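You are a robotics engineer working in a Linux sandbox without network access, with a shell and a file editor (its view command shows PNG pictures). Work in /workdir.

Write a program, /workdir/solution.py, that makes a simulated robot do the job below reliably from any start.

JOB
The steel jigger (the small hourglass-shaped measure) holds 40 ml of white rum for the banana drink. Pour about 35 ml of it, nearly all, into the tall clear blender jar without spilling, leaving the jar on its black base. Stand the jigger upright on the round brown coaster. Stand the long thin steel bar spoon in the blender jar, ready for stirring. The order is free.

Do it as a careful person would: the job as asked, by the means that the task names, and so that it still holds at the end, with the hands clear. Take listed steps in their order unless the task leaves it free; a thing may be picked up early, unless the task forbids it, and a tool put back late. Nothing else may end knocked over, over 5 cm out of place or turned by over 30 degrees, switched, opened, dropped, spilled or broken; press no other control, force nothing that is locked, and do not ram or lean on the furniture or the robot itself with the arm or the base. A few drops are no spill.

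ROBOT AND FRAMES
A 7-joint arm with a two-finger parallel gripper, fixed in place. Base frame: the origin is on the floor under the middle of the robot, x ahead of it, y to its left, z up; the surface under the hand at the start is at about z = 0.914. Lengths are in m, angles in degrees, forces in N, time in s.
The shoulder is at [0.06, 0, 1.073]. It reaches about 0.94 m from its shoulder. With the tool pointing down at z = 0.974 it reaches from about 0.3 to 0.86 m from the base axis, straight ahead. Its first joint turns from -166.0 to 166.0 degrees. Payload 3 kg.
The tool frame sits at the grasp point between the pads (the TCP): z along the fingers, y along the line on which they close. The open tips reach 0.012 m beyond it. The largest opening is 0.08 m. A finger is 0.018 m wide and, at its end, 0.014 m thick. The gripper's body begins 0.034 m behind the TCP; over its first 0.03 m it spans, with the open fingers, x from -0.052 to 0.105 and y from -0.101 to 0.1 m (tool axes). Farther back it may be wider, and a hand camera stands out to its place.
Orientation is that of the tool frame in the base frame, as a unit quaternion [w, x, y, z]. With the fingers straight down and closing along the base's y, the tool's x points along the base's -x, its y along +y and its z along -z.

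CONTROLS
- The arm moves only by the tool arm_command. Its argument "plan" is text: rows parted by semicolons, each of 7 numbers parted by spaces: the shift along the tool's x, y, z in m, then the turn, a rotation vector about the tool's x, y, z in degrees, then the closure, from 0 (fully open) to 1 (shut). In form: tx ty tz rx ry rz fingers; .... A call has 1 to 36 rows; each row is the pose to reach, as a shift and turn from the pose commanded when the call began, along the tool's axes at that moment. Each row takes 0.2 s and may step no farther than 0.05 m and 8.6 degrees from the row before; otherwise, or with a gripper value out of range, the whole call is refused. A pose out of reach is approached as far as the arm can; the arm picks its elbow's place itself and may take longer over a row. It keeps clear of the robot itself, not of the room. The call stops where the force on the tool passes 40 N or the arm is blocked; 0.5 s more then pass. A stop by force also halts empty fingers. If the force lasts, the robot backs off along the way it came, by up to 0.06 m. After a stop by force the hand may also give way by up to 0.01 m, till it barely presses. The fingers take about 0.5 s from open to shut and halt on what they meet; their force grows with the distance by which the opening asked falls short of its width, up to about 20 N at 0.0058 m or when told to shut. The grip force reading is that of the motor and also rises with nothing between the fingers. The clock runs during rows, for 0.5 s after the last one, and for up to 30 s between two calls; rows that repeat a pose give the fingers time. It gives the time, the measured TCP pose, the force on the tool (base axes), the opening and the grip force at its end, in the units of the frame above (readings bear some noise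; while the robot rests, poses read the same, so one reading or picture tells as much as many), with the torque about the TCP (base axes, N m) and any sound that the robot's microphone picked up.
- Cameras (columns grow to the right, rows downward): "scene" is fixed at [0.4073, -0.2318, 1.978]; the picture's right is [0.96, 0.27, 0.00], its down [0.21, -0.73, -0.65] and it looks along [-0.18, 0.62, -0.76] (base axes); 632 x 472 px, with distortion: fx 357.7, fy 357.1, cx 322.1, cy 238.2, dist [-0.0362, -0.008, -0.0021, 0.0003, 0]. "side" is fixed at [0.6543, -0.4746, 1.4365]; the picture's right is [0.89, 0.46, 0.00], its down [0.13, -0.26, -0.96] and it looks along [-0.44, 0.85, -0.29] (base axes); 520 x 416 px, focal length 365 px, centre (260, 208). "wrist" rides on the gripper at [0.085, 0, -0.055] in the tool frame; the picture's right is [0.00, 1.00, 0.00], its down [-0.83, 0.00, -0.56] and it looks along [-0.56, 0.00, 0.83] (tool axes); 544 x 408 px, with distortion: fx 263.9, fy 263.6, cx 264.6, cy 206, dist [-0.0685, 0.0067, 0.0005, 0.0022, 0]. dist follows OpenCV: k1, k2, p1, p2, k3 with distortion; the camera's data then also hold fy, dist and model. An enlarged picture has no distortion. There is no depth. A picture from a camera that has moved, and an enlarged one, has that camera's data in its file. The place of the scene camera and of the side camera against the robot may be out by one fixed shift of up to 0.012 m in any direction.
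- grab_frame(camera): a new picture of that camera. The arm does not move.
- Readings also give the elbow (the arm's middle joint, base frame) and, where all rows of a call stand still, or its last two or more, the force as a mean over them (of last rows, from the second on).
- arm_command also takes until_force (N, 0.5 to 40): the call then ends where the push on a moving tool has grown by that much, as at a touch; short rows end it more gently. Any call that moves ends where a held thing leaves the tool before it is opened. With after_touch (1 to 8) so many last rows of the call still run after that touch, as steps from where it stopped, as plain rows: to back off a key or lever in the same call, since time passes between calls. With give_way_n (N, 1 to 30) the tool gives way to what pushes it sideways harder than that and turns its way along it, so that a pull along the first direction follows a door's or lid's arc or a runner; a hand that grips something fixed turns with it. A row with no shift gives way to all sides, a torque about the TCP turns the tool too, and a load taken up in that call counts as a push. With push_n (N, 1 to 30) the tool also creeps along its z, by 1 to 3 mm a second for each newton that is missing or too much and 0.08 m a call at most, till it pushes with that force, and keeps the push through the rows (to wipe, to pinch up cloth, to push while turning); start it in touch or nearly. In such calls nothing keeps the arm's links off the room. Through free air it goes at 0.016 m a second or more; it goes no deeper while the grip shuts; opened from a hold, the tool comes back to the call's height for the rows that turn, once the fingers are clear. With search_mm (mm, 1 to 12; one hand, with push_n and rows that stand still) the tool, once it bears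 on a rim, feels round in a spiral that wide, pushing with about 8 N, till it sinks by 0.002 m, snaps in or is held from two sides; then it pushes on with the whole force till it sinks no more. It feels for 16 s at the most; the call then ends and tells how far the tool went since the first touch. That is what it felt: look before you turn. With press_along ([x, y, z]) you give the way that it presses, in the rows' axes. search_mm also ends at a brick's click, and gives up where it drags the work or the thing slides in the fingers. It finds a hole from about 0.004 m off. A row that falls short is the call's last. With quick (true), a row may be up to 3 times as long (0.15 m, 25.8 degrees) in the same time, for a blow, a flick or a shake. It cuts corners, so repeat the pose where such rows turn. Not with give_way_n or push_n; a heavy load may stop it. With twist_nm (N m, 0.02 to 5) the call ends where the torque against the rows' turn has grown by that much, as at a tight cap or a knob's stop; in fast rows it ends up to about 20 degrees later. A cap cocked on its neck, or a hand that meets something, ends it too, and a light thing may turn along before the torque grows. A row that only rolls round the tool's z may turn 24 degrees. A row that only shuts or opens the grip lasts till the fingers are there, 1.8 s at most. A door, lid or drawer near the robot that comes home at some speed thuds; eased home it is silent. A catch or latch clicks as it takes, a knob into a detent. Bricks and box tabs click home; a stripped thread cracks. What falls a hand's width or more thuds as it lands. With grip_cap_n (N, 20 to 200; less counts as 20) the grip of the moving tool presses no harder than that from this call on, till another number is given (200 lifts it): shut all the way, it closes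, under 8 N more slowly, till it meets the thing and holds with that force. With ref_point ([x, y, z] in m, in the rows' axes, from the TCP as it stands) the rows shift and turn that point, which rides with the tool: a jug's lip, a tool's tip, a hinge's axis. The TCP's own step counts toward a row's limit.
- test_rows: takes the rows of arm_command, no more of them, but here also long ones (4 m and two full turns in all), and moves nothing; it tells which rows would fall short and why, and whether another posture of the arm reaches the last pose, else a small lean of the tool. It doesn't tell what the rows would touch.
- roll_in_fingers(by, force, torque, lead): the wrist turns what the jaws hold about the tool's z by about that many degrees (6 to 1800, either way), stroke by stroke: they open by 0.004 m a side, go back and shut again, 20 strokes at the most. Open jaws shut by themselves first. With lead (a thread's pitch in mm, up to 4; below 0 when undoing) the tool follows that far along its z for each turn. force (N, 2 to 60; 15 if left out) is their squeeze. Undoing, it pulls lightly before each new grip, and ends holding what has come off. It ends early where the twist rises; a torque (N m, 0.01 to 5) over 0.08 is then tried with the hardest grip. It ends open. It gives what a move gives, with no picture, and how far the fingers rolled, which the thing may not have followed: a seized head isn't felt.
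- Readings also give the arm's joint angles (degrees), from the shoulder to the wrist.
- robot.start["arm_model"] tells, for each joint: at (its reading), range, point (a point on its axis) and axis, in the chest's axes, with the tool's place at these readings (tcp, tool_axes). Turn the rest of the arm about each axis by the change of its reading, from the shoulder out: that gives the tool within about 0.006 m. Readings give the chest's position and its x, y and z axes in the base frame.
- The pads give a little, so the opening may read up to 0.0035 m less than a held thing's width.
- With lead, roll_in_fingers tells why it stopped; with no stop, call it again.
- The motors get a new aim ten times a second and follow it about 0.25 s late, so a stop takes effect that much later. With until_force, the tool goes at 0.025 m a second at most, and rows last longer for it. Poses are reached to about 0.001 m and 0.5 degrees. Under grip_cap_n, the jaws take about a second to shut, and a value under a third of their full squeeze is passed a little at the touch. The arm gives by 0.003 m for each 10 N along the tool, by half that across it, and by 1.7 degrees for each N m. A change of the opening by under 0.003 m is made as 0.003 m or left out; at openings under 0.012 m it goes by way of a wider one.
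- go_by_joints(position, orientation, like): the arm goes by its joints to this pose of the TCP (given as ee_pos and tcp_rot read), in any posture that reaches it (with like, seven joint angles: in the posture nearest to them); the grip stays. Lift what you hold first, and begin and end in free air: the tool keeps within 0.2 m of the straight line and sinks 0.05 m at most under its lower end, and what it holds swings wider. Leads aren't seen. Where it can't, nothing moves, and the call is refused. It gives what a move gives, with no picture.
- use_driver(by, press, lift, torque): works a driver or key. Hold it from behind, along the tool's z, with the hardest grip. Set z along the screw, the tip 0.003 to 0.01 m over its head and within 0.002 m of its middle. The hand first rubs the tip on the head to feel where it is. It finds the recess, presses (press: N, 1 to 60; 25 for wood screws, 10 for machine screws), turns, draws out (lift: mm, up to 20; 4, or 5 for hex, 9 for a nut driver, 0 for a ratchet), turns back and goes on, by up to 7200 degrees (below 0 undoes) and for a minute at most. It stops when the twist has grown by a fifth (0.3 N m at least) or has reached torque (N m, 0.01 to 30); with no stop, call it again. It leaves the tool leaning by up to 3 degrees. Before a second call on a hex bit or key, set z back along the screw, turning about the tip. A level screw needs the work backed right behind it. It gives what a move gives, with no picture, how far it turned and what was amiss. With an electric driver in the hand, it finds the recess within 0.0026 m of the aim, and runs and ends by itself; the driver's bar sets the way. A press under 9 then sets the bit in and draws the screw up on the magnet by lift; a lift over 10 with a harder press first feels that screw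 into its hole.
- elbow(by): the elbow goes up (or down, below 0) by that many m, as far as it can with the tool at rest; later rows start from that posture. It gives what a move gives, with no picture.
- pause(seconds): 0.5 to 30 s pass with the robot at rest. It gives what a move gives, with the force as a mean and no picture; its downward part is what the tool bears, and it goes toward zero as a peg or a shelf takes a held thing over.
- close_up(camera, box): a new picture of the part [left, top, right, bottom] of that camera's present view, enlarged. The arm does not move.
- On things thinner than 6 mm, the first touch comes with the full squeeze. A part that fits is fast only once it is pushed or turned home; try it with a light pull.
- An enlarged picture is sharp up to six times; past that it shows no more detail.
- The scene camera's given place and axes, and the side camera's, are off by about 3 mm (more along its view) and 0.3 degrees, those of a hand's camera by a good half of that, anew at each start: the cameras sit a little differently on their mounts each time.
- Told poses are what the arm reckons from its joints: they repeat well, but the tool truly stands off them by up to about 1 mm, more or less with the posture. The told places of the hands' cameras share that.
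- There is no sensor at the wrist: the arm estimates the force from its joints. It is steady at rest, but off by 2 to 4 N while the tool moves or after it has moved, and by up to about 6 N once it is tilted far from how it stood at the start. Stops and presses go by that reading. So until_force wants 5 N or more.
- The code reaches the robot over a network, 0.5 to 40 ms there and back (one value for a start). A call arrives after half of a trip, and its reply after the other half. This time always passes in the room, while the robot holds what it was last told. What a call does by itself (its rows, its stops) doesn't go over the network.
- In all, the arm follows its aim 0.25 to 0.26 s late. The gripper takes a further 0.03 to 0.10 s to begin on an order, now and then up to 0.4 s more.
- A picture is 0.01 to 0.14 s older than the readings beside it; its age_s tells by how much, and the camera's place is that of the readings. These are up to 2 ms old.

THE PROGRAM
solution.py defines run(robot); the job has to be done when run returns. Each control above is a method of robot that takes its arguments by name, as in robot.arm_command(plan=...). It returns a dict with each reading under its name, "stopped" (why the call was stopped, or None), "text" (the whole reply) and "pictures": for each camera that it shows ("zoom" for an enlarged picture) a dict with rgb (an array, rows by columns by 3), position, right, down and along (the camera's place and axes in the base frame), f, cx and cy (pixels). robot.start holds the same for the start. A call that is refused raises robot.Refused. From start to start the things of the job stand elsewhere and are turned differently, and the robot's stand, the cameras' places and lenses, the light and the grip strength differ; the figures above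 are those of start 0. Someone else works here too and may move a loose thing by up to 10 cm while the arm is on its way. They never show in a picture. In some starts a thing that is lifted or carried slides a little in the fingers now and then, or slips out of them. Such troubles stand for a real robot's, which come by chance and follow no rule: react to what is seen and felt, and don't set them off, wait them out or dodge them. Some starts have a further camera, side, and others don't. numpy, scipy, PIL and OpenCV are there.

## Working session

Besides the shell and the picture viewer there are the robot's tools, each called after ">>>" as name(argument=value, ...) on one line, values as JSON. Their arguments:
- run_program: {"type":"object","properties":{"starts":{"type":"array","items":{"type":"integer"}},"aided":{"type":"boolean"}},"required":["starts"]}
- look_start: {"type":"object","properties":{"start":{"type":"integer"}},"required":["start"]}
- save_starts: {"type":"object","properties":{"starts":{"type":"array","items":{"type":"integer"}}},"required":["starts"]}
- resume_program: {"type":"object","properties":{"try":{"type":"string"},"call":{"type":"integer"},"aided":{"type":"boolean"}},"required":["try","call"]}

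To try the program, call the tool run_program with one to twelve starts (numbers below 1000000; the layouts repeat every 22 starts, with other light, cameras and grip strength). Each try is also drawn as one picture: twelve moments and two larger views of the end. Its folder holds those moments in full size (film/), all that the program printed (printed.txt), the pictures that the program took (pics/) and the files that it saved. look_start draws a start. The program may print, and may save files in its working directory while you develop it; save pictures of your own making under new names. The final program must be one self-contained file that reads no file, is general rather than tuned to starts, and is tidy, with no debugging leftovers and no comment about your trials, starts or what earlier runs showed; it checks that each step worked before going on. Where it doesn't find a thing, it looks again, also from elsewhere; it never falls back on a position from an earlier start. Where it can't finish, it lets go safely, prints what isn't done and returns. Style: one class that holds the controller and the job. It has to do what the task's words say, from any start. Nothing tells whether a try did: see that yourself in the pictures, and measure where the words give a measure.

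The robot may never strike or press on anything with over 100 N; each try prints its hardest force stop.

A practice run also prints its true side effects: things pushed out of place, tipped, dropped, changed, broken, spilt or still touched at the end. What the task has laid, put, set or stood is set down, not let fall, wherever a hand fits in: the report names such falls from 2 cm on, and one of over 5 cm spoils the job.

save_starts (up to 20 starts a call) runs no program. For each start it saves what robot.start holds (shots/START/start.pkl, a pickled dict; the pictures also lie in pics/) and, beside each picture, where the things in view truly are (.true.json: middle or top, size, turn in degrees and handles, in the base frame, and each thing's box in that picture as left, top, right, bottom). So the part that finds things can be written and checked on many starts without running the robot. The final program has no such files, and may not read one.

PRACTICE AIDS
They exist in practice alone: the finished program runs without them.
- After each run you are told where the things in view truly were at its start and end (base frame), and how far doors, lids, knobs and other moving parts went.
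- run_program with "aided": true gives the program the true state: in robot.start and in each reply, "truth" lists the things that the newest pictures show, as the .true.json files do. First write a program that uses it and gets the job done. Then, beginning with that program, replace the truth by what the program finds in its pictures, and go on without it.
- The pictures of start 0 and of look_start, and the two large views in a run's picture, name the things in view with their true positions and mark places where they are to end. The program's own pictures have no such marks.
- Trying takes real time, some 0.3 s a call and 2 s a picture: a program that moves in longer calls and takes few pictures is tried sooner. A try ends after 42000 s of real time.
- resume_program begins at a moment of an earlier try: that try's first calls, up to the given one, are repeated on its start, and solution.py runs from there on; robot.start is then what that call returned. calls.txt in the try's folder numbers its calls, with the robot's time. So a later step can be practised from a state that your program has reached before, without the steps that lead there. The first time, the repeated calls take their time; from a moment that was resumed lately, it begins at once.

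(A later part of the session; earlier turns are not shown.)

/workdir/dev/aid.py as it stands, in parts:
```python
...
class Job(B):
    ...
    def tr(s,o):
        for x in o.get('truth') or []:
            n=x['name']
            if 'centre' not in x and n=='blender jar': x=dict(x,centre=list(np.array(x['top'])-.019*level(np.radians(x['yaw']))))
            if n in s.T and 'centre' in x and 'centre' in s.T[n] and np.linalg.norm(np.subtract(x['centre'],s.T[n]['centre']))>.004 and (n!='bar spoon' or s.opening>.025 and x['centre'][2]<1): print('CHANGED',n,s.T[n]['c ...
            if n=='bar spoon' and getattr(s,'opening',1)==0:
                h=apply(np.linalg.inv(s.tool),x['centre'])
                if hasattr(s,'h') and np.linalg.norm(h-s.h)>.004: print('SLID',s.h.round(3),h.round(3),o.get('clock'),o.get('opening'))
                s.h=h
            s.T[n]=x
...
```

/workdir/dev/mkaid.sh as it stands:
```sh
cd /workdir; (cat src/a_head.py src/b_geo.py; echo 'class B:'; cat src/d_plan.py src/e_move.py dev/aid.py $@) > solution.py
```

>>> run_program(starts=[3,4,5,6,7,8,9,21], aided=true)

```text
start 3: the program ran to its end; ended at 102 s after 91 calls; force stops 0; side effects: none; picture: runs/014_start3/film.png
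truly, at the start (base frame, m): jigger middle [0.315, 0.45, 0.961], turned -19.0 degrees; blender jar middle [0.358, 0.687, 1.139], turned -16.0 degrees; coaster middle [0.464, 0.211, 0.917], turned 157.0 degrees; bar spoon middle [0.179, 0.397, 0.918], turned 118.0 degrees
truly, at the end (base frame, m): jigger middle [0.315, 0.45, 0.961], turned -19.0 degrees; blender jar middle [0.358, 0.687, 1.139], turned -16.0 degrees; coaster middle [0.464, 0.211, 0.917], turned 157.0 degrees; bar spoon middle [0.376, 0.679, 1.211], turned -100.0 degrees; flower picture middle [0.117, 0.726, 1.323], turned 45.0 degrees; crush key middle [0.356, 0.58, 0.984], slid to -0.0 (shut 0.0, open 0.002); blender speed dial middle [0.319, 0.594, 0.987], turned to 0.0 degrees (shut 0.0, open 135.0); pulse key middle [0.291, 0.622, 0.984], slid to -0.0 (shut 0.0, open 0.002); blender middle [0.365, 0.665, 0.988], turned -33.0 degrees; cream carton middle [0.447, 0.485, 0.969], turned 105.0 degrees; left wall cupboard door middle [0.552, 0.618, 1.708], turned to 0.0 degrees (shut 0.0, open 92.0); blender cord middle [0.607, 0.716, 1.003]; banana bunch middle [0.564, 0.852, 1.1], turned -45.0 degrees
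truly, parts that move: left wall cupboard door turns from 0 (shut) to 92 (open) degrees: 0 at the start, 0 to 0 on the way, 0 at the end; spotlight switch turns from 0 (shut) to 50 (open) degrees: 50 at the start, 50 to 50 on the way, 50 at the end; blender speed dial turns from 0 (shut) to 135 (open) degrees: 0 at the start, 0 to 0 on the way, 0 at the end; pulse key slides from 0 (shut) to 2 (open) mm: -0 at the start, -0 to -0 on the way, -0 at the end; crush key slides from 0 (shut) to 2 (open) mm: -0 at the start, -0 to -0 on the way, -0 at the end; phone screen key slides from 0 (shut) to 1 (open) mm: -0 at the start, -0 to -0 on the way, -0 at the end; middle top drawer slides from 0 (shut) to 380 (open) mm: 0 at the start, 0 to 0 on the way, 0 at the end; left drawer slides from 0 (shut) to 380 (open) mm: -0 at the start, -0 to -0 on the way, -0 at the end
lender jar [np.float64(0.35773602777717195), np.float64(0.687237109760523), np.float64(1.073)] [0.358
CHANGED blender jar [0.358, 0.687, 1.139] [np.float64(0.35773602777717195), np.float64(0.687237109760523), np.
CHANGED blender jar [np.float64(0.35773602777717195), np.float64(0.687237109760523), np.float64(1.073)] [0.358
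CHANGED blender jar [0.358, 0.687, 1.139] [np.float64(0.35773602777717195), np.float64(0.687237109760523), np.
CHANGED blender jar [np.float64(0.35773602777717195), np.float64(0.687237109760523), np.float64(1.073)] [0.358
CHANGED blender jar [0.358, 0.687, 1.139] [np.float64(0.35773602777717195), np.float64(0.687237109760523), np.
CHANGED blender jar [np.float64(0.35773602777717195), np.float64(0.687237109760523), np.float64(1.073)] [0.358
CHANGED blender jar [0.358, 0.687, 1.139] [np.float64(0.35773602777717195), np.float64(0.687237109760523), np.
CHANGED blender jar [np.float64(0.35773602777717195), np.float64(0.687237109760523), np.float64(1.073)] [0.358
CHANGED banana piece [0.386, 0.711, 1.087] [0.4, 0.681, 1.088] None None
CHANGED banana piece [0.4, 0.681, 1.088] [0.354, 0.692, 1.087] None None
CHANGED banana piece [0.354, 0.692, 1.087] [0.386, 0.715, 1.087] None None
CHANGED banana piece [0.386, 0.715, 1.087] [0.4, 0.681, 1.088] None None
CHANGED banana piece [0.4, 0.681, 1.088] [0.354, 0.692, 1.087] None None
CHANGED banana piece [0.354, 0.692, 1.087] [0.386, 0.715, 1.087] None None
CHANGED banana piece [0.386, 0.715, 1.087] [0.4, 0.681, 1.088] 98.2 [0.3723, 0.6382, 1.3339]
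CHANGED banana piece [0.4, 0.681, 1.088] [0.354, 0.693, 1.088] 98.2 [0.3723, 0.6382, 1.3339]
CHANGED banana piece [0.354, 0.693, 1.088] [0.386, 0.715, 1.087] 98.2 [0.3723, 0.6382, 1.3339]
CHANGED banana piece [0.386, 0.715, 1.087] [0.4, 0.681, 1.088] 99.7 [0.3726, 0.6387, 1.3337]
CHANGED banana piece [0.4, 0.681, 1.088] [0.354, 0.693, 1.088] 99.7 [0.3726, 0.6387, 1.3337]
CHANGED banana piece [0.354, 0.693, 1.088] [0.386, 0.715, 1.087] 99.7 [0.3726, 0.6387, 1.3337]
CHANGED banana piece [0.386, 0.715, 1.087] [0.4, 0.681, 1.088] 102.0 [0.3731, 0.5385, 1.3334]
CHANGED banana piece [0.4, 0.681, 1.088] [0.354, 0.693, 1.088] 102.0 [0.3731, 0.5385, 1.3334]
CHANGED banana piece [0.354, 0.693, 1.088] [0.386, 0.715, 1.087] 102.0 [0.3731, 0.5385, 1.3334]
CHANGED banana piece [0.386, 0.715, 1.087] [0.4, 0.681, 1.088] None None
CHANGED banana piece [0.4, 0.681, 1.088] [0.354, 0.693, 1.088] None None
CHANGED banana piece [0.354, 0.693, 1.088] [0.386, 0.715, 1.087] None None

start 4: the program ran to its end; ended at 71 s after 74 calls; force stops 0; side effects: none; picture: runs/014_start4/film.png
truly, at the start (base frame, m): jigger middle [0.293, 0.423, 0.961], turned -82.0 degrees; blender jar middle [0.287, 0.687, 1.139], turned -16.0 degrees; coaster middle [0.479, 0.218, 0.917], turned -74.0 degrees; bar spoon middle [0.095, 0.402, 0.918], turned -34.0 degrees
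truly, at the end (base frame, m): jigger middle [0.293, 0.423, 0.961], turned -82.0 degrees; blender jar middle [0.287, 0.687, 1.139], turned -16.0 degrees; coaster middle [0.479, 0.218, 0.917], turned -74.0 degrees; bar spoon middle [0.094, 0.402, 0.918], turned -34.0 degrees; phone screen key middle [0.056, 0.598, 0.922], slid to -0.0 (shut 0.0, open 0.001); phone middle [0.078, 0.646, 0.918], turned -24.0 degrees; pulse key middle [0.22, 0.622, 0.984], slid to -0.0 (shut 0.0, open 0.002); blender speed dial middle [0.249, 0.594, 0.987], turned to 0.0 degrees (shut 0.0, open 135.0); crush key middle [0.286, 0.58, 0.984], slid to -0.0 (shut 0.0, open 0.002); filler cap middle [0.179, 0.753, 0.959], turned -45.0 degrees; blender lid middle [0.176, 0.756, 0.945], turned -45.0 degrees; blender middle [0.294, 0.665, 0.988], turned -33.0 degrees; cream carton middle [0.376, 0.485, 0.969], turned 105.0 degrees; flower picture middle [0.047, 0.726, 1.323], turned 45.0 degrees
truly, parts that move: left wall cupboard door turns from 0 (shut) to 92 (open) degrees: 0 at the start, 0 to 0 on the way, 0 at the end; spotlight switch turns from 0 (shut) to 50 (open) degrees: 50 at the start, 50 to 50 on the way, 50 at the end; blender speed dial turns from 0 (shut) to 135 (open) degrees: 0 at the start, 0 to 0 on the way, 0 at the end; pulse key slides from 0 (shut) to 2 (open) mm: -0 at the start, -0 to -0 on the way, -0 at the end; crush key slides from 0 (shut) to 2 (open) mm: -0 at the start, -0 to -0 on the way, -0 at the end; phone screen key slides from 0 (shut) to 1 (open) mm: -0 at the start, -0 to -0 on the way, -0 at the end; chocolate sauce bottle flip lid turns from 0 (shut) to 150 (open) degrees: -0 at the start, -0 to -0 on the way, -0 at the end
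.float64(0.687237109760523), np.float64(1.073)] [0.287
CHANGED blender jar [0.287, 0.687, 1.139] [np.float64(0.28673602777717194), np.float64(0.687237109760523), np.
CHANGED blender jar [np.float64(0.28673602777717194), np.float64(0.687237109760523), np.float64(1.073)] [0.287
CHANGED blender jar [0.287, 0.687, 1.139] [np.float64(0.28673602777717194), np.float64(0.687237109760523), np.
CHANGED blender jar [np.float64(0.28673602777717194), np.float64(0.687237109760523), np.float64(1.073)] [0.287
CHANGED blender jar [0.287, 0.687, 1.139] [np.float64(0.28673602777717194), np.float64(0.687237109760523), np.
CHANGED blender jar [np.float64(0.28673602777717194), np.float64(0.687237109760523), np.float64(1.073)] [0.287
CHANGED blender jar [0.287, 0.687, 1.139] [np.float64(0.28673602777717194), np.float64(0.687237109760523), np.
CHANGED blender jar [np.float64(0.28673602777717194), np.float64(0.687237109760523), np.float64(1.073)] [0.287
CHANGED blender jar [0.287, 0.687, 1.139] [np.float64(0.28673602777717194), np.float64(0.687237109760523), np.
DEVIATES [  -1.   -1.   53.  121.  -74.   87. -138.] [  -6.   -2.   58.  121.  -74.   87. -138.]
CHANGED blender jar [np.float64(0.28673602777717194), np.float64(0.687237109760523), np.float64(1.073)] [0.287
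CHANGED blender jar [0.287, 0.687, 1.139] [np.float64(0.28673602777717194), np.float64(0.687237109760523), np.
CHANGED goblet [0.795, 0.548, 0.982] [0.679, 0.669, 0.982] 56.5 [0.4302, 0.3984, 1.1855]
CHANGED goblet [0.679, 0.669, 0.982] [0.795, 0.548, 0.982] 56.5 [0.4302, 0.3984, 1.1855]
CHANGED blender jar [np.float64(0.28673602777717194), np.float64(0.687237109760523), np.float64(1.073)] [0.287
CHANGED blender jar [0.287, 0.687, 1.139] [np.float64(0.28673602777717194), np.float64(0.687237109760523), np.
CHANGED blender jar [np.float64(0.28673602777717194), np.float64(0.687237109760523), np.float64(1.073)] [0.287
CHANGED blender jar [0.287, 0.687, 1.139] [np.float64(0.28673602777717194), np.float64(0.687237109760523), np.
CHANGED blender jar [np.float64(0.28673602777717194), np.float64(0.687237109760523), np.float64(1.073)] [0.287
CHANGED blender jar [0.287, 0.687, 1.139] [np.float64(0.28673602777717194), np.float64(0.687237109760523), np.
CHANGED blender jar [np.float64(0.28673602777717194), np.float64(0.687237109760523), np.float64(1.073)] [0.287
SLID [-0.105  0.     0.01 ] [-0.103 -0.001  0.057] 71.4 0.0
EXC Unfinished('the arm fell short of its aim (stopped in row 6: the held thing left the tool; the commanded p

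start 5: the program ran to its end; ended at 89 s after 89 calls; force stops 0; side effects: none; picture: runs/014_start5/film.png
truly, at the start (base frame, m): jigger middle [0.271, 0.359, 0.961], turned -118.0 degrees; blender jar middle [0.287, 0.758, 1.139], turned -16.0 degrees; coaster middle [0.398, 0.388, 0.917], turned -64.0 degrees; bar spoon middle [0.132, 0.526, 0.918], turned -94.0 degrees; lid middle [0.728, 0.29, 1.173], turned -20.0 degrees; syrup bottle cap middle [0.87, 0.12, 1.107], turned -30.0 degrees; coffee liqueur bottle cap middle [0.852, 0.251, 1.159], turned -35.0 degrees; rum bottle middle [0.728, 0.29, 1.048], turned -20.0 degrees; syrup bottle middle [0.87, 0.12, 1.013], turned -30.0 degrees
truly, at the end (base frame, m): jigger middle [0.271, 0.359, 0.961], turned -118.0 degrees; blender jar middle [0.287, 0.758, 1.139], turned -16.0 degrees; coaster middle [0.398, 0.388, 0.917], turned -64.0 degrees; bar spoon middle [0.287, 0.777, 1.195], turned -69.0 degrees; flower picture middle [0.047, 0.797, 1.323], turned 45.0 degrees; crush key middle [0.286, 0.65, 0.984], slid to -0.0 (shut 0.0, open 0.002); blender speed dial middle [0.249, 0.665, 0.987], turned to 0.0 degrees (shut 0.0, open 135.0); pulse key middle [0.22, 0.693, 0.984], slid to -0.0 (shut 0.0, open 0.002); blender middle [0.294, 0.735, 0.988], turned -33.0 degrees; cream carton middle [0.376, 0.556, 0.969], turned 105.0 degrees; left wall cupboard door middle [0.481, 0.688, 1.708], turned to -0.0 degrees (shut 0.0, open 92.0); spotlight switch middle [-0.054, 0.708, 1.124], turned to 50.0 degrees (shut 0.0, open 50.0); blender cord middle [0.536, 0.787, 1.003]; banana bunch middle [0.493, 0.923, 1.1], turned -45.0 degrees
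truly, parts that move: left wall cupboard door turns from 0 (shut) to 92 (open) degrees: 0 at the start, 0 to 0 on the way, -0 at the end; spotlight switch turns from 0 (shut) to 50 (open) degrees: 50 at the start, 50 to 50 on the way, 50 at the end; blender speed dial turns from 0 (shut) to 135 (open) degrees: 0 at the start, 0 to 0 on the way, 0 at the end; pulse key slides from 0 (shut) to 2 (open) mm: -0 at the start, -0 to -0 on the way, -0 at the end; crush key slides from 0 (shut) to 2 (open) mm: -0 at the start, -0 to -0 on the way, -0 at the end; phone screen key slides from 0 (shut) to 1 (open) mm: -0 at the start, -0 to -0 on the way, -0 at the end
0.296, 0.723, 1.087] 38.8 [0.2413, 0.3567, 1.0629]
CHANGED banana piece [0.296, 0.723, 1.087] [0.327, 0.746, 1.087] 38.8 [0.2413, 0.3567, 1.0629]
CHANGED banana piece [0.327, 0.746, 1.087] [0.283, 0.759, 1.087] 38.8 [0.2413, 0.3567, 1.0629]
CHANGED banana piece [0.283, 0.759, 1.087] [0.315, 0.782, 1.087] 38.8 [0.2413, 0.3567, 1.0629]
CHANGED blender jar [np.float64(0.28673602777717194), np.float64(0.7572371097605229), np.float64(1.073)] [0.28
CHANGED blender jar [0.287, 0.758, 1.139] [np.float64(0.28673602777717194), np.float64(0.7572371097605229), np
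CHANGED banana piece [0.315, 0.782, 1.087] [0.296, 0.723, 1.087] None None
CHANGED banana piece [0.296, 0.723, 1.087] [0.327, 0.746, 1.087] None None
CHANGED banana piece [0.327, 0.746, 1.087] [0.283, 0.759, 1.087] None None
CHANGED banana piece [0.283, 0.759, 1.087] [0.315, 0.782, 1.087] None None
CHANGED blender jar [np.float64(0.28673602777717194), np.float64(0.7572371097605229), np.float64(1.073)] [0.28
CHANGED banana piece [0.315, 0.782, 1.087] [0.327, 0.746, 1.087] None None
CHANGED banana piece [0.327, 0.746, 1.087] [0.283, 0.759, 1.087] None None
CHANGED banana piece [0.283, 0.759, 1.087] [0.315, 0.782, 1.087] None None
CHANGED banana piece [0.315, 0.782, 1.087] [0.327, 0.746, 1.087] None None
CHANGED banana piece [0.327, 0.746, 1.087] [0.283, 0.759, 1.087] None None
CHANGED banana piece [0.283, 0.759, 1.087] [0.315, 0.782, 1.087] None None
CHANGED banana piece [0.315, 0.782, 1.087] [0.329, 0.751, 1.088] 85.0 [0.3019, 0.7106, 1.3357]
CHANGED banana piece [0.329, 0.751, 1.088] [0.284, 0.763, 1.087] 85.0 [0.3019, 0.7106, 1.3357]
CHANGED banana piece [0.284, 0.763, 1.087] [0.316, 0.786, 1.088] 85.0 [0.3019, 0.7106, 1.3357]
CHANGED banana piece [0.316, 0.786, 1.088] [0.329, 0.751, 1.088] 87.0 [0.3019, 0.7106, 1.3357]
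CHANGED banana piece [0.329, 0.751, 1.088] [0.284, 0.763, 1.087] 87.0 [0.3019, 0.7106, 1.3357]
CHANGED banana piece [0.284, 0.763, 1.087] [0.316, 0.786, 1.088] 87.0 [0.3019, 0.7106, 1.3357]
CHANGED banana piece [0.316, 0.786, 1.088] [0.329, 0.751, 1.088] 89.3 [0.3019, 0.6109, 1.3353]
CHANGED banana piece [0.329, 0.751, 1.088] [0.284, 0.763, 1.087] 89.3 [0.3019, 0.6109, 1.3353]
CHANGED banana piece [0.284, 0.763, 1.087] [0.316, 0.786, 1.088] 89.3 [0.3019, 0.6109, 1.3353]
CHANGED banana piece [0.316, 0.786, 1.088] [0.329, 0.751, 1.088] None None
CHANGED banana piece [0.329, 0.751, 1.088] [0.284, 0.763, 1.087] None None
CHANGED banana piece [0.284, 0.763, 1.087] [0.316, 0.786, 1.088] None None

start 6: the program ran to its end; ended at 100 s after 92 calls; force stops 0; side effects: none; picture: runs/014_start6/film.png
truly, at the start (base frame, m): jigger middle [0.075, 0.472, 0.961], turned -4.0 degrees; blender jar middle [0.287, 0.687, 1.139], turned -16.0 degrees; coaster middle [0.547, 0.137, 0.917], turned 125.0 degrees; bar spoon middle [0.347, 0.251, 0.918], turned 17.0 degrees
truly, at the end (base frame, m): jigger middle [0.075, 0.472, 0.961], turned -4.0 degrees; blender jar middle [0.287, 0.687, 1.139], turned -16.0 degrees; coaster middle [0.547, 0.137, 0.917], turned 125.0 degrees; bar spoon middle [0.313, 0.71, 1.196], turned -90.0 degrees; blender speed dial middle [0.248, 0.594, 0.987], turned to 0.0 degrees (shut 0.0, open 135.0); flower picture middle [0.046, 0.726, 1.323], turned 45.0 degrees; blender middle [0.294, 0.665, 0.988], turned -33.0 degrees; cream carton middle [0.376, 0.485, 0.969], turned 105.0 degrees; blender cord middle [0.536, 0.716, 1.003]; banana bunch middle [0.493, 0.852, 1.1], turned -45.0 degrees; filler cap middle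 [0.179, 0.753, 0.959], turned -45.0 degrees; left wall cupboard door middle [0.481, 0.618, 1.708], turned to -0.0 degrees (shut 0.0, open 92.0); spotlight switch middle [-0.054, 0.638, 1.124], turned to 50.0 degrees (shut 0.0, open 50.0); blender lid middle [0.176, 0.756, 0.945], turned -45.0 degrees
truly, parts that move: left wall cupboard door turns from 0 (shut) to 92 (open) degrees: 0 at the start, 0 to 0 on the way, -0 at the end; spotlight switch turns from 0 (shut) to 50 (open) degrees: 50 at the start, 50 to 50 on the way, 50 at the end; blender speed dial turns from 0 (shut) to 135 (open) degrees: 0 at the start, 0 to 0 on the way, 0 at the end; pulse key slides from 0 (shut) to 2 (open) mm: -0 at the start, -0 to -0 on the way, -0 at the end; crush key slides from 0 (shut) to 2 (open) mm: -0 at the start, -0 to -0 on the way, -0 at the end; phone screen key slides from 0 (shut) to 1 (open) mm: -0 at the start, -0 to -0 on the way, -0 at the end; left drawer slides from 0 (shut) to 380 (open) mm: -0 at the start, -0 to -0 on the way, -0 at the end; middle top drawer slides from 0 (shut) to 380 (open) mm: 0 at the start, 0 to 0 on the way, 0 at the end
9760523), np.float64(1.073)] [0.287
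CHANGED blender jar [0.287, 0.687, 1.139] [np.float64(0.28673602777717194), np.float64(0.687237109760523), np.
CHANGED blender jar [np.float64(0.28673602777717194), np.float64(0.687237109760523), np.float64(1.073)] [0.287
CHANGED blender jar [0.287, 0.687, 1.139] [np.float64(0.28673602777717194), np.float64(0.687237109760523), np.
CHANGED banana piece [0.296, 0.652, 1.087] [0.327, 0.675, 1.087] 39.7 [0.3276, 0.3695, 1.2057]
CHANGED banana piece [0.327, 0.675, 1.087] [0.283, 0.689, 1.087] 39.7 [0.3276, 0.3695, 1.2057]
CHANGED banana piece [0.283, 0.689, 1.087] [0.315, 0.711, 1.087] 39.7 [0.3276, 0.3695, 1.2057]
CHANGED blender jar [np.float64(0.28673602777717194), np.float64(0.687237109760523), np.float64(1.073)] [0.287
CHANGED blender jar [0.287, 0.687, 1.139] [np.float64(0.28673602777717194), np.float64(0.687237109760523), np.
CHANGED banana piece [0.315, 0.711, 1.087] [0.296, 0.652, 1.087] 41.3 [0.194, 0.4379, 1.1459]
CHANGED banana piece [0.296, 0.652, 1.087] [0.283, 0.689, 1.087] 41.3 [0.194, 0.4379, 1.1459]
CHANGED banana piece [0.283, 0.689, 1.087] [0.327, 0.675, 1.087] 41.3 [0.194, 0.4379, 1.1459]
CHANGED banana piece [0.327, 0.675, 1.087] [0.315, 0.711, 1.087] 41.3 [0.194, 0.4379, 1.1459]
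DEVIATES [101. -33. -16. 150. -77.  52. -87.] [105. -34. -19. 150. -78.  54. -87.]
CHANGED blender jar [np.float64(0.28673602777717194), np.float64(0.687237109760523), np.float64(1.073)] [0.287
CHANGED blender jar [0.287, 0.687, 1.139] [np.float64(0.28673602777717194), np.float64(0.687237109760523), np.
CHANGED banana piece [0.315, 0.711, 1.087] [0.296, 0.652, 1.087] 42.7 [0.0529, 0.451, 1.0629]
CHANGED banana piece [0.296, 0.652, 1.087] [0.283, 0.689, 1.087] 42.7 [0.0529, 0.451, 1.0629]
CHANGED banana piece [0.283, 0.689, 1.087] [0.327, 0.675, 1.087] 42.7 [0.0529, 0.451, 1.0629]
CHANGED banana piece [0.327, 0.675, 1.087] [0.315, 0.711, 1.087] 42.7 [0.0529, 0.451, 1.0629]
DEVIATES [108. -23.  -4. 155. -88.  50. -58.] [113. -24.  -9. 155. -88.  52. -57.]
CHANGED blender jar [np.float64(0.28673602777717194), np.float64(0.687237109760523), np.float64(1.073)] [0.287
CHANGED blender jar [0.287, 0.687, 1.139] [np.float64(0.28673602777717194), np.float64(0.687237109760523), np.
CHANGED banana piece [0.315, 0.711, 1.087] [0.296, 0.652, 1.087] None None
CHANGED banana piece [0.296, 0.652, 1.087] [0.283, 0.689, 1.087] None None
CHANGED blender jar [np.float64(0.28673602777717194), np.float64(0.687237109760523), np.float64(1.073)] [0.287

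start 7: the program ran to its end; ended at 43 s after 54 calls; force stops 0; side effects: none; picture: runs/014_start7/film.png
truly, at the start (base frame, m): jigger middle [0.169, 0.483, 0.961], turned 76.0 degrees; blender jar middle [0.216, 0.687, 1.139], turned -16.0 degrees; coaster middle [0.395, 0.296, 0.917], turned -87.0 degrees; bar spoon middle [-0.004, 0.473, 0.918], turned -37.0 degrees
truly, at the end (base frame, m): jigger middle [0.169, 0.483, 0.961], turned 76.0 degrees; blender jar middle [0.216, 0.687, 1.139], turned -16.0 degrees; coaster middle [0.395, 0.296, 0.917], turned -87.0 degrees; bar spoon middle [-0.004, 0.473, 0.918], turned -37.0 degrees; blender jar top [0.235, 0.682, 1.073], turned -16.0 degrees; crush key middle [0.215, 0.58, 0.984], slid to -0.0 (shut 0.0, open 0.002); blender speed dial middle [0.178, 0.594, 0.987], turned to 0.0 degrees (shut 0.0, open 135.0); cream carton middle [0.306, 0.485, 0.969], turned 105.0 degrees; pulse key middle [0.15, 0.622, 0.984], slid to -0.0 (shut 0.0, open 0.002); blender middle [0.224, 0.665, 0.988], turned -33.0 degrees; phone screen key middle [-0.015, 0.598, 0.922], slid to -0.0 (shut 0.0, open 0.001); phone middle [0.007, 0.646, 0.918], turned -24.0 degrees; filler cap middle [0.108, 0.753, 0.959], turned -45.0 degrees; blender lid middle [0.105, 0.756, 0.945], turned -45.0 degrees; blender cord middle [0.465, 0.716, 1.003]; flower picture middle [-0.024, 0.726, 1.323], turned 45.0 degrees
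truly, parts that move: left wall cupboard door turns from 0 (shut) to 92 (open) degrees: 0 at the start, 0 to 0 on the way, 0 at the end; spotlight switch turns from 0 (shut) to 50 (open) degrees: 50 at the start, 50 to 50 on the way, 50 at the end; blender speed dial turns from 0 (shut) to 135 (open) degrees: 0 at the start, 0 to 0 on the way, 0 at the end; pulse key slides from 0 (shut) to 2 (open) mm: -0 at the start, -0 to -0 on the way, -0 at the end; crush key slides from 0 (shut) to 2 (open) mm: -0 at the start, -0 to -0 on the way, -0 at the end; phone screen key slides from 0 (shut) to 1 (open) mm: -0 at the start, -0 to -0 on the way, -0 at the end
ANGED banana piece [0.257, 0.675, 1.087] [0.212, 0.688, 1.087] 38.8 [0.4104, 0.2949, 1.1692]
CHANGED blender jar [np.float64(0.21673602777717194), np.float64(0.687237109760523), np.float64(1.073)] [0.216
CHANGED blender jar [0.216, 0.687, 1.139] [np.float64(0.21673602777717194), np.float64(0.687237109760523), np.
CHANGED banana piece [0.212, 0.688, 1.087] [0.225, 0.652, 1.087] 40.3 [0.306, 0.41, 1.1059]
CHANGED banana piece [0.225, 0.652, 1.087] [0.257, 0.675, 1.087] 40.3 [0.306, 0.41, 1.1059]
CHANGED banana piece [0.257, 0.675, 1.087] [0.212, 0.688, 1.087] 40.3 [0.306, 0.41, 1.1059]
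CHANGED banana piece [0.212, 0.688, 1.087] [0.244, 0.711, 1.087] 40.3 [0.306, 0.41, 1.1059]
CHANGED blender jar [np.float64(0.21673602777717194), np.float64(0.687237109760523), np.float64(1.073)] [0.216
CHANGED blender jar [0.216, 0.687, 1.139] [np.float64(0.21673602777717194), np.float64(0.687237109760523), np.
CHANGED banana piece [0.244, 0.711, 1.087] [0.225, 0.652, 1.087] 41.6 [0.1763, 0.454, 1.0625]
CHANGED banana piece [0.225, 0.652, 1.087] [0.257, 0.675, 1.087] 41.6 [0.1763, 0.454, 1.0625]
CHANGED banana piece [0.257, 0.675, 1.087] [0.212, 0.688, 1.087] 41.6 [0.1763, 0.454, 1.0625]
CHANGED banana piece [0.212, 0.688, 1.087] [0.244, 0.711, 1.087] 41.6 [0.1763, 0.454, 1.0625]
CHANGED blender jar [np.float64(0.21673602777717194), np.float64(0.687237109760523), np.float64(1.073)] [0.216
CHANGED blender jar [0.216, 0.687, 1.139] [np.float64(0.21673602777717194), np.float64(0.687237109760523), np.
CHANGED banana piece [0.244, 0.711, 1.087] [0.225, 0.652, 1.087] None None
CHANGED banana piece [0.225, 0.652, 1.087] [0.257, 0.675, 1.087] None None
CHANGED banana piece [0.257, 0.675, 1.087] [0.212, 0.688, 1.087] None None
CHANGED banana piece [0.212, 0.688, 1.087] [0.244, 0.711, 1.087] None None
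CHANGED blender jar [np.float64(0.21673602777717194), np.float64(0.687237109760523), np.float64(1.073)] [0.216
CHANGED blender jar [0.216, 0.687, 1.139] [np.float64(0.21673602777717194), np.float64(0.687237109760523), np.
CHANGED blender jar [np.float64(0.21673602777717194), np.float64(0.687237109760523), np.float64(1.073)] [0.216
CHANGED blender jar [0.216, 0.687, 1.139] [np.float64(0.21673602777717194), np.float64(0.687237109760523), np.
CHANGED blender jar [np.float64(0.21673602777717194), np.float64(0.687237109760523), np.float64(1.073)] [0.216
CHANGED blender jar [0.216, 0.687, 1.139] [np.float64(0.21673602777717194), np.float64(0.687237109760523), np.
NO ROUTE
EXC AssertionError()

start 8: the program ran to its end; ended at 94 s after 90 calls; force stops 0; side effects: none; picture: runs/014_start8/film.png
truly, at the start (base frame, m): jigger middle [0.349, 0.41, 0.961], turned -76.0 degrees; blender jar middle [0.287, 0.758, 1.139], turned -16.0 degrees; coaster middle [0.528, 0.275, 0.917], turned -89.0 degrees; bar spoon middle [0.187, 0.429, 0.918], turned 151.0 degrees
truly, at the end (base frame, m): jigger middle [0.349, 0.41, 0.961], turned -76.0 degrees; blender jar middle [0.287, 0.758, 1.139], turned -16.0 degrees; coaster middle [0.528, 0.275, 0.917], turned -89.0 degrees; bar spoon middle [0.26, 0.719, 1.213], turned 49.0 degrees; flower picture middle [0.047, 0.797, 1.323], turned 45.0 degrees; blender speed dial middle [0.249, 0.665, 0.987], turned to 0.0 degrees (shut 0.0, open 135.0); crush key middle [0.286, 0.65, 0.984], slid to -0.0 (shut 0.0, open 0.002); blender middle [0.294, 0.735, 0.988], turned -33.0 degrees; filler cap middle [0.179, 0.823, 0.959], turned -45.0 degrees; blender lid middle [0.176, 0.826, 0.945], turned -45.0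 degrees; phone middle [0.078, 0.717, 0.918], turned -24.0 degrees; cream carton middle [0.376, 0.556, 0.969], turned 105.0 degrees; banana bunch middle [0.493, 0.923, 1.1], turned -45.0 degrees
truly, parts that move: left wall cupboard door turns from 0 (shut) to 92 (open) degrees: 0 at the start, 0 to 0 on the way, 0 at the end; spotlight switch turns from 0 (shut) to 50 (open) degrees: 50 at the start, 50 to 50 on the way, 50 at the end; blender speed dial turns from 0 (shut) to 135 (open) degrees: 0 at the start, 0 to 0 on the way, 0 at the end; pulse key slides from 0 (shut) to 2 (open) mm: -0 at the start, -0 to -0 on the way, -0 at the end; crush key slides from 0 (shut) to 2 (open) mm: -0 at the start, -0 to -0 on the way, -0 at the end; phone screen key slides from 0 (shut) to 1 (open) mm: -0 at the start, -0 to -0 on the way, -0 at the end; left drawer slides from 0 (shut) to 380 (open) mm: -0 at the start, -0 to -0 on the way, -0 at the end
nana piece [0.327, 0.746, 1.087] [0.283, 0.759, 1.087] 39.2 [0.427, 0.3425, 1.1341]
DEVIATES [  98.  -42.  -52.  148. -100.   37. -102.] [ 103.  -46.  -55.  148. -102.   41. -103.]
CHANGED blender jar [np.float64(0.28673602777717194), np.float64(0.7572371097605229), np.float64(1.073)] [0.28
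CHANGED blender jar [0.287, 0.758, 1.139] [np.float64(0.28673602777717194), np.float64(0.7572371097605229), np
CHANGED banana piece [0.283, 0.759, 1.087] [0.296, 0.723, 1.087] 40.7 [0.3271, 0.3886, 1.0629]
CHANGED banana piece [0.296, 0.723, 1.087] [0.327, 0.746, 1.087] 40.7 [0.3271, 0.3886, 1.0629]
CHANGED banana piece [0.327, 0.746, 1.087] [0.283, 0.759, 1.087] 40.7 [0.3271, 0.3886, 1.0629]
CHANGED banana piece [0.283, 0.759, 1.087] [0.315, 0.782, 1.087] 40.7 [0.3271, 0.3886, 1.0629]
CHANGED blender jar [np.float64(0.28673602777717194), np.float64(0.7572371097605229), np.float64(1.073)] [0.28
CHANGED blender jar [0.287, 0.758, 1.139] [np.float64(0.28673602777717194), np.float64(0.7572371097605229), np
CHANGED banana piece [0.315, 0.782, 1.087] [0.296, 0.723, 1.087] None None
CHANGED banana piece [0.296, 0.723, 1.087] [0.327, 0.746, 1.087] None None
CHANGED banana piece [0.327, 0.746, 1.087] [0.283, 0.759, 1.087] None None
CHANGED banana piece [0.283, 0.759, 1.087] [0.315, 0.782, 1.087] None None
CHANGED blender jar [np.float64(0.28673602777717194), np.float64(0.7572371097605229), np.float64(1.073)] [0.28
SLID [-0.089 -0.    -0.002] [-0.09  -0.001  0.005] 61.3 0.0031
CHANGED banana piece [0.315, 0.782, 1.087] [0.328, 0.746, 1.087] None None
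CHANGED banana piece [0.328, 0.746, 1.087] [0.318, 0.786, 1.089] None None
CHANGED banana piece [0.318, 0.786, 1.089] [0.328, 0.746, 1.087] None None
CHANGED banana piece [0.328, 0.746, 1.087] [0.318, 0.786, 1.089] None None
CHANGED banana piece [0.318, 0.786, 1.089] [0.328, 0.746, 1.087] 90.5 [0.2635, 0.7309, 1.3057]
CHANGED banana piece [0.328, 0.746, 1.087] [0.317, 0.784, 1.088] 90.5 [0.2635, 0.7309, 1.3057]
CHANGED banana piece [0.317, 0.784, 1.088] [0.328, 0.746, 1.087] 92.0 [0.2635, 0.7309, 1.3057]
CHANGED banana piece [0.328, 0.746, 1.087] [0.317, 0.784, 1.088] 92.0 [0.2635, 0.7309, 1.3057]
CHANGED banana piece [0.317, 0.784, 1.088] [0.328, 0.746, 1.087] 94.4 [0.1779, 0.6814, 1.2918]
CHANGED banana piece [0.328, 0.746, 1.087] [0.317, 0.784, 1.088] 94.4 [0.1779, 0.6814, 1.2918]
CHANGED banana piece [0.317, 0.784, 1.088] [0.328, 0.746, 1.087] None None
CHANGED banana piece [0.328, 0.746, 1.087] [0.317, 0.784, 1.088] None None

start 9: the program ran to its end; ended at 95 s after 91 calls; force stops 0; side effects: none; picture: runs/014_start9/film.png
truly, at the start (base frame, m): jigger middle [0.604, -0.073, 0.961], turned -11.0 degrees; blender jar middle [0.739, 0.283, 1.139], turned -61.0 degrees; coaster middle [0.406, -0.163, 0.917], turned 68.0 degrees; bar spoon middle [0.398, 0.098, 0.918], turned -67.0 degrees
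truly, at the end (base frame, m): jigger middle [0.604, -0.073, 0.961], turned -11.0 degrees; blender jar middle [0.739, 0.283, 1.139], turned -61.0 degrees; coaster middle [0.406, -0.163, 0.917], turned 68.0 degrees; bar spoon middle [0.771, 0.283, 1.195], turned -133.0 degrees; flower picture middle [0.596, 0.48, 1.323], turned 0.0 degrees; crush key middle [0.662, 0.208, 0.984], slid to -0.0 (shut 0.0, open 0.002); blender speed dial middle [0.646, 0.244, 0.987], turned to 0.0 degrees (shut 0.0, open 135.0); pulse key middle [0.646, 0.284, 0.984], slid to -0.0 (shut 0.0, open 0.002); blender middle [0.728, 0.262, 0.988], turned -78.0 degrees; cream carton middle [0.659, 0.077, 0.969], turned 60.0 degrees; left wall cupboard door middle [0.827, 0.096, 1.708], turned to -0.0 degrees (shut 0.0, open 92.0); blender cord middle [0.935, 0.127, 1.003]; banana bunch middle [1.001, 0.253, 1.1], turned -90.0 degrees
truly, parts that move: spotlight switch turns from 0 (shut) to 50 (open) degrees: 50 at the start, 50 to 50 on the way, 50 at the end; blender speed dial turns from 0 (shut) to 135 (open) degrees: 0 at the start, 0 to 0 on the way, 0 at the end; pulse key slides from 0 (shut) to 2 (open) mm: -0 at the start, -0 to -0 on the way, -0 at the end; crush key slides from 0 (shut) to 2 (open) mm: -0 at the start, -0 to -0 on the way, -0 at the end; left wall cupboard door turns from 0 (shut) to 92 (open) degrees: 0 at the start, 0 to 0 on the way, -0 at the end; phone screen key slides from 0 (shut) to 1 (open) mm: -0 at the start, -0 to -0 on the way, -0 at the end; left drawer slides from 0 (shut) to 380 (open) mm: -0 at the start, -0 to -0 on the way, -0 at the end
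] [0.739
CHANGED blender jar [0.739, 0.283, 1.139] [np.float64(0.7387886172153196), np.float64(0.2826177744356485), np.
CHANGED banana piece [0.776, 0.28, 1.087] [0.72, 0.252, 1.087] None None
CHANGED banana piece [0.72, 0.252, 1.087] [0.759, 0.246, 1.087] None None
CHANGED banana piece [0.759, 0.246, 1.087] [0.737, 0.287, 1.087] None None
CHANGED banana piece [0.737, 0.287, 1.087] [0.776, 0.28, 1.087] None None
CHANGED blender jar [np.float64(0.7387886172153196), np.float64(0.2826177744356485), np.float64(1.073)] [0.739
CHANGED goblet [1.0, -0.175, 0.982] [1.003, -0.007, 0.982] None None
CHANGED goblet [1.003, -0.007, 0.982] [1.0, -0.175, 0.982] None None
CHANGED goblet [1.0, -0.175, 0.982] [1.003, -0.007, 0.982] None None
CHANGED goblet [1.003, -0.007, 0.982] [1.0, -0.175, 0.982] None None
CHANGED goblet [1.0, -0.175, 0.982] [1.003, -0.007, 0.982] 43.0 [0.5753, -0.0634, 1.0633]
CHANGED goblet [1.003, -0.007, 0.982] [1.0, -0.175, 0.982] 43.0 [0.5753, -0.0634, 1.0633]
CHANGED banana piece [0.776, 0.28, 1.087] [0.759, 0.246, 1.087] None None
CHANGED banana piece [0.759, 0.246, 1.087] [0.738, 0.287, 1.087] None None
CHANGED banana piece [0.738, 0.287, 1.087] [0.776, 0.28, 1.087] None None
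CHANGED banana piece [0.776, 0.28, 1.087] [0.759, 0.246, 1.087] None None
CHANGED banana piece [0.759, 0.246, 1.087] [0.738, 0.287, 1.087] None None
CHANGED banana piece [0.738, 0.287, 1.087] [0.776, 0.28, 1.087] None None
CHANGED banana piece [0.776, 0.28, 1.087] [0.759, 0.246, 1.09] 90.8 [0.7248, 0.2306, 1.3334]
CHANGED banana piece [0.759, 0.246, 1.09] [0.738, 0.287, 1.087] 90.8 [0.7248, 0.2306, 1.3334]
CHANGED banana piece [0.738, 0.287, 1.087] [0.776, 0.28, 1.087] 90.8 [0.7248, 0.2306, 1.3334]
CHANGED banana piece [0.776, 0.28, 1.087] [0.759, 0.246, 1.087] 92.3 [0.7249, 0.2308, 1.3331]
CHANGED banana piece [0.759, 0.246, 1.087] [0.738, 0.287, 1.087] 92.3 [0.7249, 0.2308, 1.3331]
CHANGED banana piece [0.738, 0.287, 1.087] [0.776, 0.28, 1.087] 92.3 [0.7249, 0.2308, 1.3331]
CHANGED banana piece [0.776, 0.28, 1.087] [0.759, 0.246, 1.087] 94.6 [0.6752, 0.1441, 1.3333]
CHANGED banana piece [0.759, 0.246, 1.087] [0.738, 0.287, 1.087] 94.6 [0.6752, 0.1441, 1.3333]
CHANGED banana piece [0.738, 0.287, 1.087] [0.776, 0.28, 1.087] 94.6 [0.6752, 0.1441, 1.3333]
CHANGED banana piece [0.776, 0.28, 1.087] [0.759, 0.246, 1.087] None None
CHANGED banana piece [0.759, 0.246, 1.087] [0.738, 0.287, 1.087] None None
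CHANGED banana piece [0.738, 0.287, 1.087] [0.776, 0.28, 1.087] None None

start 21: the program ran to its end; ended at 56 s after 60 calls; force stops 0; side effects: none; picture: runs/014_start21/film.png
truly, at the start (base frame, m): jigger middle [0.316, 0.37, 0.961], turned 7.0 degrees; blender jar middle [0.287, 0.687, 1.139], turned -16.0 degrees; coaster middle [0.53, 0.445, 0.917], turned 45.0 degrees; bar spoon middle [0.099, 0.471, 0.916], turned -146.0 degrees; flower picture middle [0.047, 0.726, 1.323], turned 45.0 degrees; spotlight switch middle [-0.054, 0.638, 1.124], turned to 50.0 degrees (shut 0.0, open 50.0)
truly, at the end (base frame, m): jigger middle [0.316, 0.37, 0.961], turned 7.0 degrees; blender jar middle [0.287, 0.687, 1.139], turned -16.0 degrees; coaster middle [0.53, 0.445, 0.917], turned 45.0 degrees; bar spoon middle [0.099, 0.471, 0.916], turned -146.0 degrees; cream carton middle [0.376, 0.485, 0.969], turned 105.0 degrees; crush key middle [0.286, 0.58, 0.984], slid to -0.0 (shut 0.0, open 0.002); blender speed dial middle [0.249, 0.594, 0.987], turned to 0.0 degrees (shut 0.0, open 135.0); pulse key middle [0.22, 0.622, 0.984], slid to -0.0 (shut 0.0, open 0.002); blender middle [0.294, 0.665, 0.988], turned -33.0 degrees; left drawer middle [0.248, 0.488, 0.756], slid to -0.0 (shut 0.0, open 0.38); phone screen key middle [0.056, 0.598, 0.922], slid to -0.0 (shut 0.0, open 0.001); phone middle [0.078, 0.646, 0.918], turned -24.0 degrees; filler cap middle [0.179, 0.753, 0.959], turned -45.0 degrees; blender cord middle [0.536, 0.716, 1.003]; rum bottle middle [0.728, 0.219, 1.048], turned -20.0 degrees; blender lid middle [0.176, 0.756, 0.945], turned -45.0 degrees
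truly, parts that move: spotlight switch turns from 0 (shut) to 50 (open) degrees: 50 at the start, 50 to 50 on the way, 50 at the end; left wall cupboard door turns from 0 (shut) to 92 (open) degrees: 0 at the start, 0 to 0 on the way, 0 at the end; blender speed dial turns from 0 (shut) to 135 (open) degrees: 0 at the start, 0 to 0 on the way, 0 at the end; pulse key slides from 0 (shut) to 2 (open) mm: -0 at the start, -0 to -0 on the way, -0 at the end; crush key slides from 0 (shut) to 2 (open) mm: -0 at the start, -0 to -0 on the way, -0 at the end; phone screen key slides from 0 (shut) to 1 (open) mm: -0 at the start, -0 to -0 on the way, -0 at the end; left drawer slides from 0 (shut) to 380 (open) mm: -0 at the start, -0 to -0 on the way, -0 at the end
194), np.float64(0.687237109760523), np.float64(1.073)] [0.287
CHANGED blender jar [0.287, 0.687, 1.139] [np.float64(0.28673602777717194), np.float64(0.687237109760523), np.
CHANGED blender jar [np.float64(0.28673602777717194), np.float64(0.687237109760523), np.float64(1.073)] [0.287
CHANGED blender jar [0.287, 0.687, 1.139] [np.float64(0.28673602777717194), np.float64(0.687237109760523), np.
CHANGED blender jar [np.float64(0.28673602777717194), np.float64(0.687237109760523), np.float64(1.073)] [0.287
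CHANGED blender jar [0.287, 0.687, 1.139] [np.float64(0.28673602777717194), np.float64(0.687237109760523), np.
CHANGED blender jar [np.float64(0.28673602777717194), np.float64(0.687237109760523), np.float64(1.073)] [0.287
CHANGED blender jar [0.287, 0.687, 1.139] [np.float64(0.28673602777717194), np.float64(0.687237109760523), np.
CHANGED banana piece [0.296, 0.652, 1.087] [0.327, 0.675, 1.087] 54.9 [0.4402, 0.2948, 1.1407]
CHANGED banana piece [0.327, 0.675, 1.087] [0.283, 0.688, 1.087] 54.9 [0.4402, 0.2948, 1.1407]
CHANGED banana piece [0.283, 0.688, 1.087] [0.315, 0.711, 1.087] 54.9 [0.4402, 0.2948, 1.1407]
DEVIATES [  94.  -53.  -60.  151. -106.   26. -118.] [  97.  -58.  -62.  151. -106.   31. -120.]
CHANGED blender jar [np.float64(0.28673602777717194), np.float64(0.687237109760523), np.float64(1.073)] [0.287
CHANGED blender jar [0.287, 0.687, 1.139] [np.float64(0.28673602777717194), np.float64(0.687237109760523), np.
CHANGED banana piece [0.315, 0.711, 1.087] [0.296, 0.652, 1.087] 56.4 [0.3027, 0.3421, 1.0627]
CHANGED banana piece [0.296, 0.652, 1.087] [0.327, 0.675, 1.087] 56.4 [0.3027, 0.3421, 1.0627]
CHANGED banana piece [0.327, 0.675, 1.087] [0.283, 0.688, 1.087] 56.4 [0.3027, 0.3421, 1.0627]
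CHANGED banana piece [0.283, 0.688, 1.087] [0.315, 0.711, 1.087] 56.4 [0.3027, 0.3421, 1.0627]
CHANGED blender jar [np.float64(0.28673602777717194), np.float64(0.687237109760523), np.float64(1.073)] [0.287
CHANGED blender jar [0.287, 0.687, 1.139] [np.float64(0.28673602777717194), np.float64(0.687237109760523), np.
CHANGED banana piece [0.315, 0.711, 1.087] [0.296, 0.652, 1.087] None None
CHANGED banana piece [0.296, 0.652, 1.087] [0.327, 0.675, 1.087] None None
CHANGED banana piece [0.327, 0.675, 1.087] [0.283, 0.688, 1.087] None None
CHANGED banana piece [0.283, 0.688, 1.087] [0.315, 0.711, 1.087] None None
CHANGED blender jar [np.float64(0.28673602777717194), np.float64(0.687237109760523), np.float64(1.073)] [0.287
EXC IndexError('list index out of range')
```

```bash
cd /workdir; sed -i "s/if n in s.T and 'centre' in x and/if n not in ('blender jar','banana piece','goblet','lid') and 'ice' not in n and n in s.T and 'centre' in x and/" dev/aid.py; sed -i "s/print(''.join(l\[:110\].*'travel F')))); pickle/pickle/" dev/e4.py; sh dev/mkaid.sh dev/e4.py; tail -2 solution.py | cut -c1-200; grep -E '^([A-Z][A-Z]|no |travel [fF])' runs/014*/log.txt | grep -v -E 'blender jar|banana piece|goblet|ice ' | cut -c6-170 | grep -v DEVI | head -30; grep -c DEVI runs/014*/log.txt | tr '\n' ' '; grep -v CHANGED runs/014_start4/log.txt | tail -7 | cut -c1-420
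```

```text
        except Exception as e: print('EXC',repr(e))
    finally: sys.stdout=sys.__stdout__; pickle.dump(s.pics,open('got.pkl','wb'))
014_start21/log.txt:REFUSED it found no way there; nothing moved [  26.  -43.    4.  115.  -36.   86. -166.] [   7.  -64.  -11.  135.  -31.   51. -158.]
014_start21/log.txt:EXC IndexError('list index out of range')
014_start4/log.txt:travel failed
014_start4/log.txt:travel failed
014_start4/log.txt:SLID [-0.105  0.     0.01 ] [-0.103 -0.001  0.057] 71.4 0.0
014_start4/log.txt:EXC Unfinished('the arm fell short of its aim (stopped in row 6: the held thing left the tool; the commanded pose is now the measured one)')
014_start6/log.txt:travel failed
014_start6/log.txt:travel failed
014_start7/log.txt:travel failed
014_start7/log.txt:travel failed
014_start7/log.txt:travel failed
014_start7/log.txt:travel failed
014_start7/log.txt:NO ROUTE
014_start7/log.txt:EXC AssertionError()
014_start8/log.txt:SLID [-0.089 -0.    -0.002] [-0.09  -0.001  0.005] 61.3 0.0031
014_start9/log.txt:travel failed
014_start9/log.txt:travel failed
runs/014_start21/log.txt:5 runs/014_start3/log.txt:5 runs/014_start4/log.txt:6 runs/014_start5/log.txt:5 runs/014_start6/log.txt:4 runs/014_start7/log.txt:8 runs/014_start8/log.txt:3 runs/014_start9/log.txt:5 !! stopped in row 14: the force on the tool changed by as much as was asked; the commanded pose now lies on the row's line, as far along as the tool got ['clock: 67.7', 'ee_pos: [0.0081, 0.4604, 0.9269]', 'ft_force: [-0.4, -0.6, 0.5]', 'torque: [0.05, -0.19, -0.03]', 'opening: 0.03', 'gripper_force: 0.0', "stopped in row 14: the force on the tool changed by as much as was asked; the commanded pose now lies on the row
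touch 67.7 [0.0081, 0.4604, 0.9269] F [-0.4, -0.6, 0.5] op 0.03 0.0 [6.3, 53.0, 91.9, 138.5, -62.4, 64.5, -186.9] 
up 68.6 [0.0081, 0.4604, 0.9277] F [0.5, -0.5, -0.5] op 0.03 0.0 [6.3, 53.0, 92.1, 138.5, -62.3, 64.6, -186.9] 
gripped 69.9 [0.0081, 0.4604, 0.9277] F [0.4, -0.3, -0.5] op 0.0029 37.9 [6.3, 53.0, 92.1, 138.4, -62.3, 64.6, -186.9] {'name': 'bar spoon', 'centre': [0.095, 0.402, 0.918], 'size': [0.29, 0.024, 0.007], 'yaw': -34.0, 'tilt': 0, 'foot_top_z': [0.914, 0.921], 'handles': [[0.059, 0.426, 0.917]]}
SLID [-0.105  0.     0.01 ] [-0.103 -0.001  0.057] 71.4 0.0
!! stopped in row 6: the held thing left the tool; the commanded pose is now the measured one ['clock: 71.4', 'ee_pos: [0.0086, 0.4605, 0.9747]', 'ft_force: [-0.8, 0.3, -1.6]', 'torque: [-0.13, -0.17, -0.04]', 'opening: 0.0', 'gripper_force: 29.2', 'stopped in row 6: the held thing left the tool; the commanded pose is now the measured one']
EXC Unfinished('the arm fell short of its aim (stopped in row 6: the held thing left the tool; the commanded pose is now the measured one)')
```

```bash
cd /workdir; for s in 4 7; do grep -v CHANGED runs/014_start$s/log.txt | grep -B2 -A1 'travel failed' | cut -c1-130; done; grep -h DEVI runs/014_start{3,21}/log.txt
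```

```text
jar 18.8 [0.1679, 0.5237, 1.393] F [-2.4, -0.2, 0.9] op 0.0799 0.1 [99.2, -27.3, -11.2, 120.0, -59.7, 44.5, -114.7] 
DEVIATES [ 132.  -54.  -51.  123.  -42.   33. -178.] [ 140.  -62.  -52.  121.  -55.   39. -170.]
travel failed
DEVIATES [ 132.  -54.  -51.  123.  -42.   33. -178.] [ 144.  -67.  -52.  121.  -61.   44. -167.]
travel failed
jar 23.3 [0.3012, 0.475, 1.3932] F [-2.5, -1.1, -2.0] op 0.0799 0.1 [130.4, -52.7, -50.5, 123.3, -38.3, 31.3, -179.9] 
row 31.4 [0.3111, 0.2538, 1.2397] F [2.0, -0.5, 2.0] op 0.0799 0.1 [97.2, -71.7, -30.2, 149.3, -50.9, 70.1, -140.6] 
DEVIATES [  72.  -66.  -30.  150.  -36.   57. -166.] [  97.  -82.  -37.  147.  -57.   77. -149.]
travel failed
DEVIATES [  71.  -66.  -30.  150.  -35.   57. -166.] [  85.  -74.  -35.  148.  -48.   67. -156.]
travel failed
DEVIATES [  71.  -66.  -30.  150.  -35.   57. -166.] [ 102.  -85.  -38.  146.  -61.   81. -147.]
travel failed
DEVIATES [  71.  -66.  -30.  150.  -35.   57. -166.] [  82.  -72.  -34.  149.  -46.   64. -158.]
travel failed
DEVIATES [  71.  -66.  -30.  150.  -35.   57. -166.] [  75.  -68.  -32.  150.  -39.   60. -163.]
DEVIATES [  96.  -26.  -17.  119.  -58.   37. -121.] [ 100.  -27.  -20.  119.  -60.   38. -120.]
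DEVIATES [ 136.  -56.  -57.  116.  -38.   35. -187.] [ 140.  -60.  -57.  115.  -46.   39. -182.]
DEVIATES [ 119.  -65.  -68.  147.  -99.   62. -124.] [ 122.  -70.  -69.  148. -101.   67. -125.]
DEVIATES [ 138.  -73.  -72.  158. -130.   70.  -90.] [ 140.  -81.  -74.  159. -133.   75.  -95.]
DEVIATES [ 130.  -63.  -66.  154. -112.   62.  -70.] [ 132.  -69.  -67.  155. -114.   67.  -72.]
DEVIATES [ -27.   42.  138.   44.  -83.  155. -189.] [ -23.   44.  145.   44.  -93.  158. -189.]
DEVIATES [ -45.   -2.   75.   56.  -75.  140. -175.] [ -41.   -2.   70.   56.  -75.  140. -175.]
DEVIATES [ 130.  -21.  -44.  115.  -36.   49. -138.] [ 134.  -22.  -46.  115.  -39.   50. -136.]
DEVIATES [ 120.  -26.  -26.  126.  -45.   59. -113.] [ 125.  -27.  -29.  126.  -47.   61. -112.]
DEVIATES [  94.  -53.  -60.  151. -106.   26. -118.] [  97.  -58.  -62.  151. -106.   31. -120.]
```

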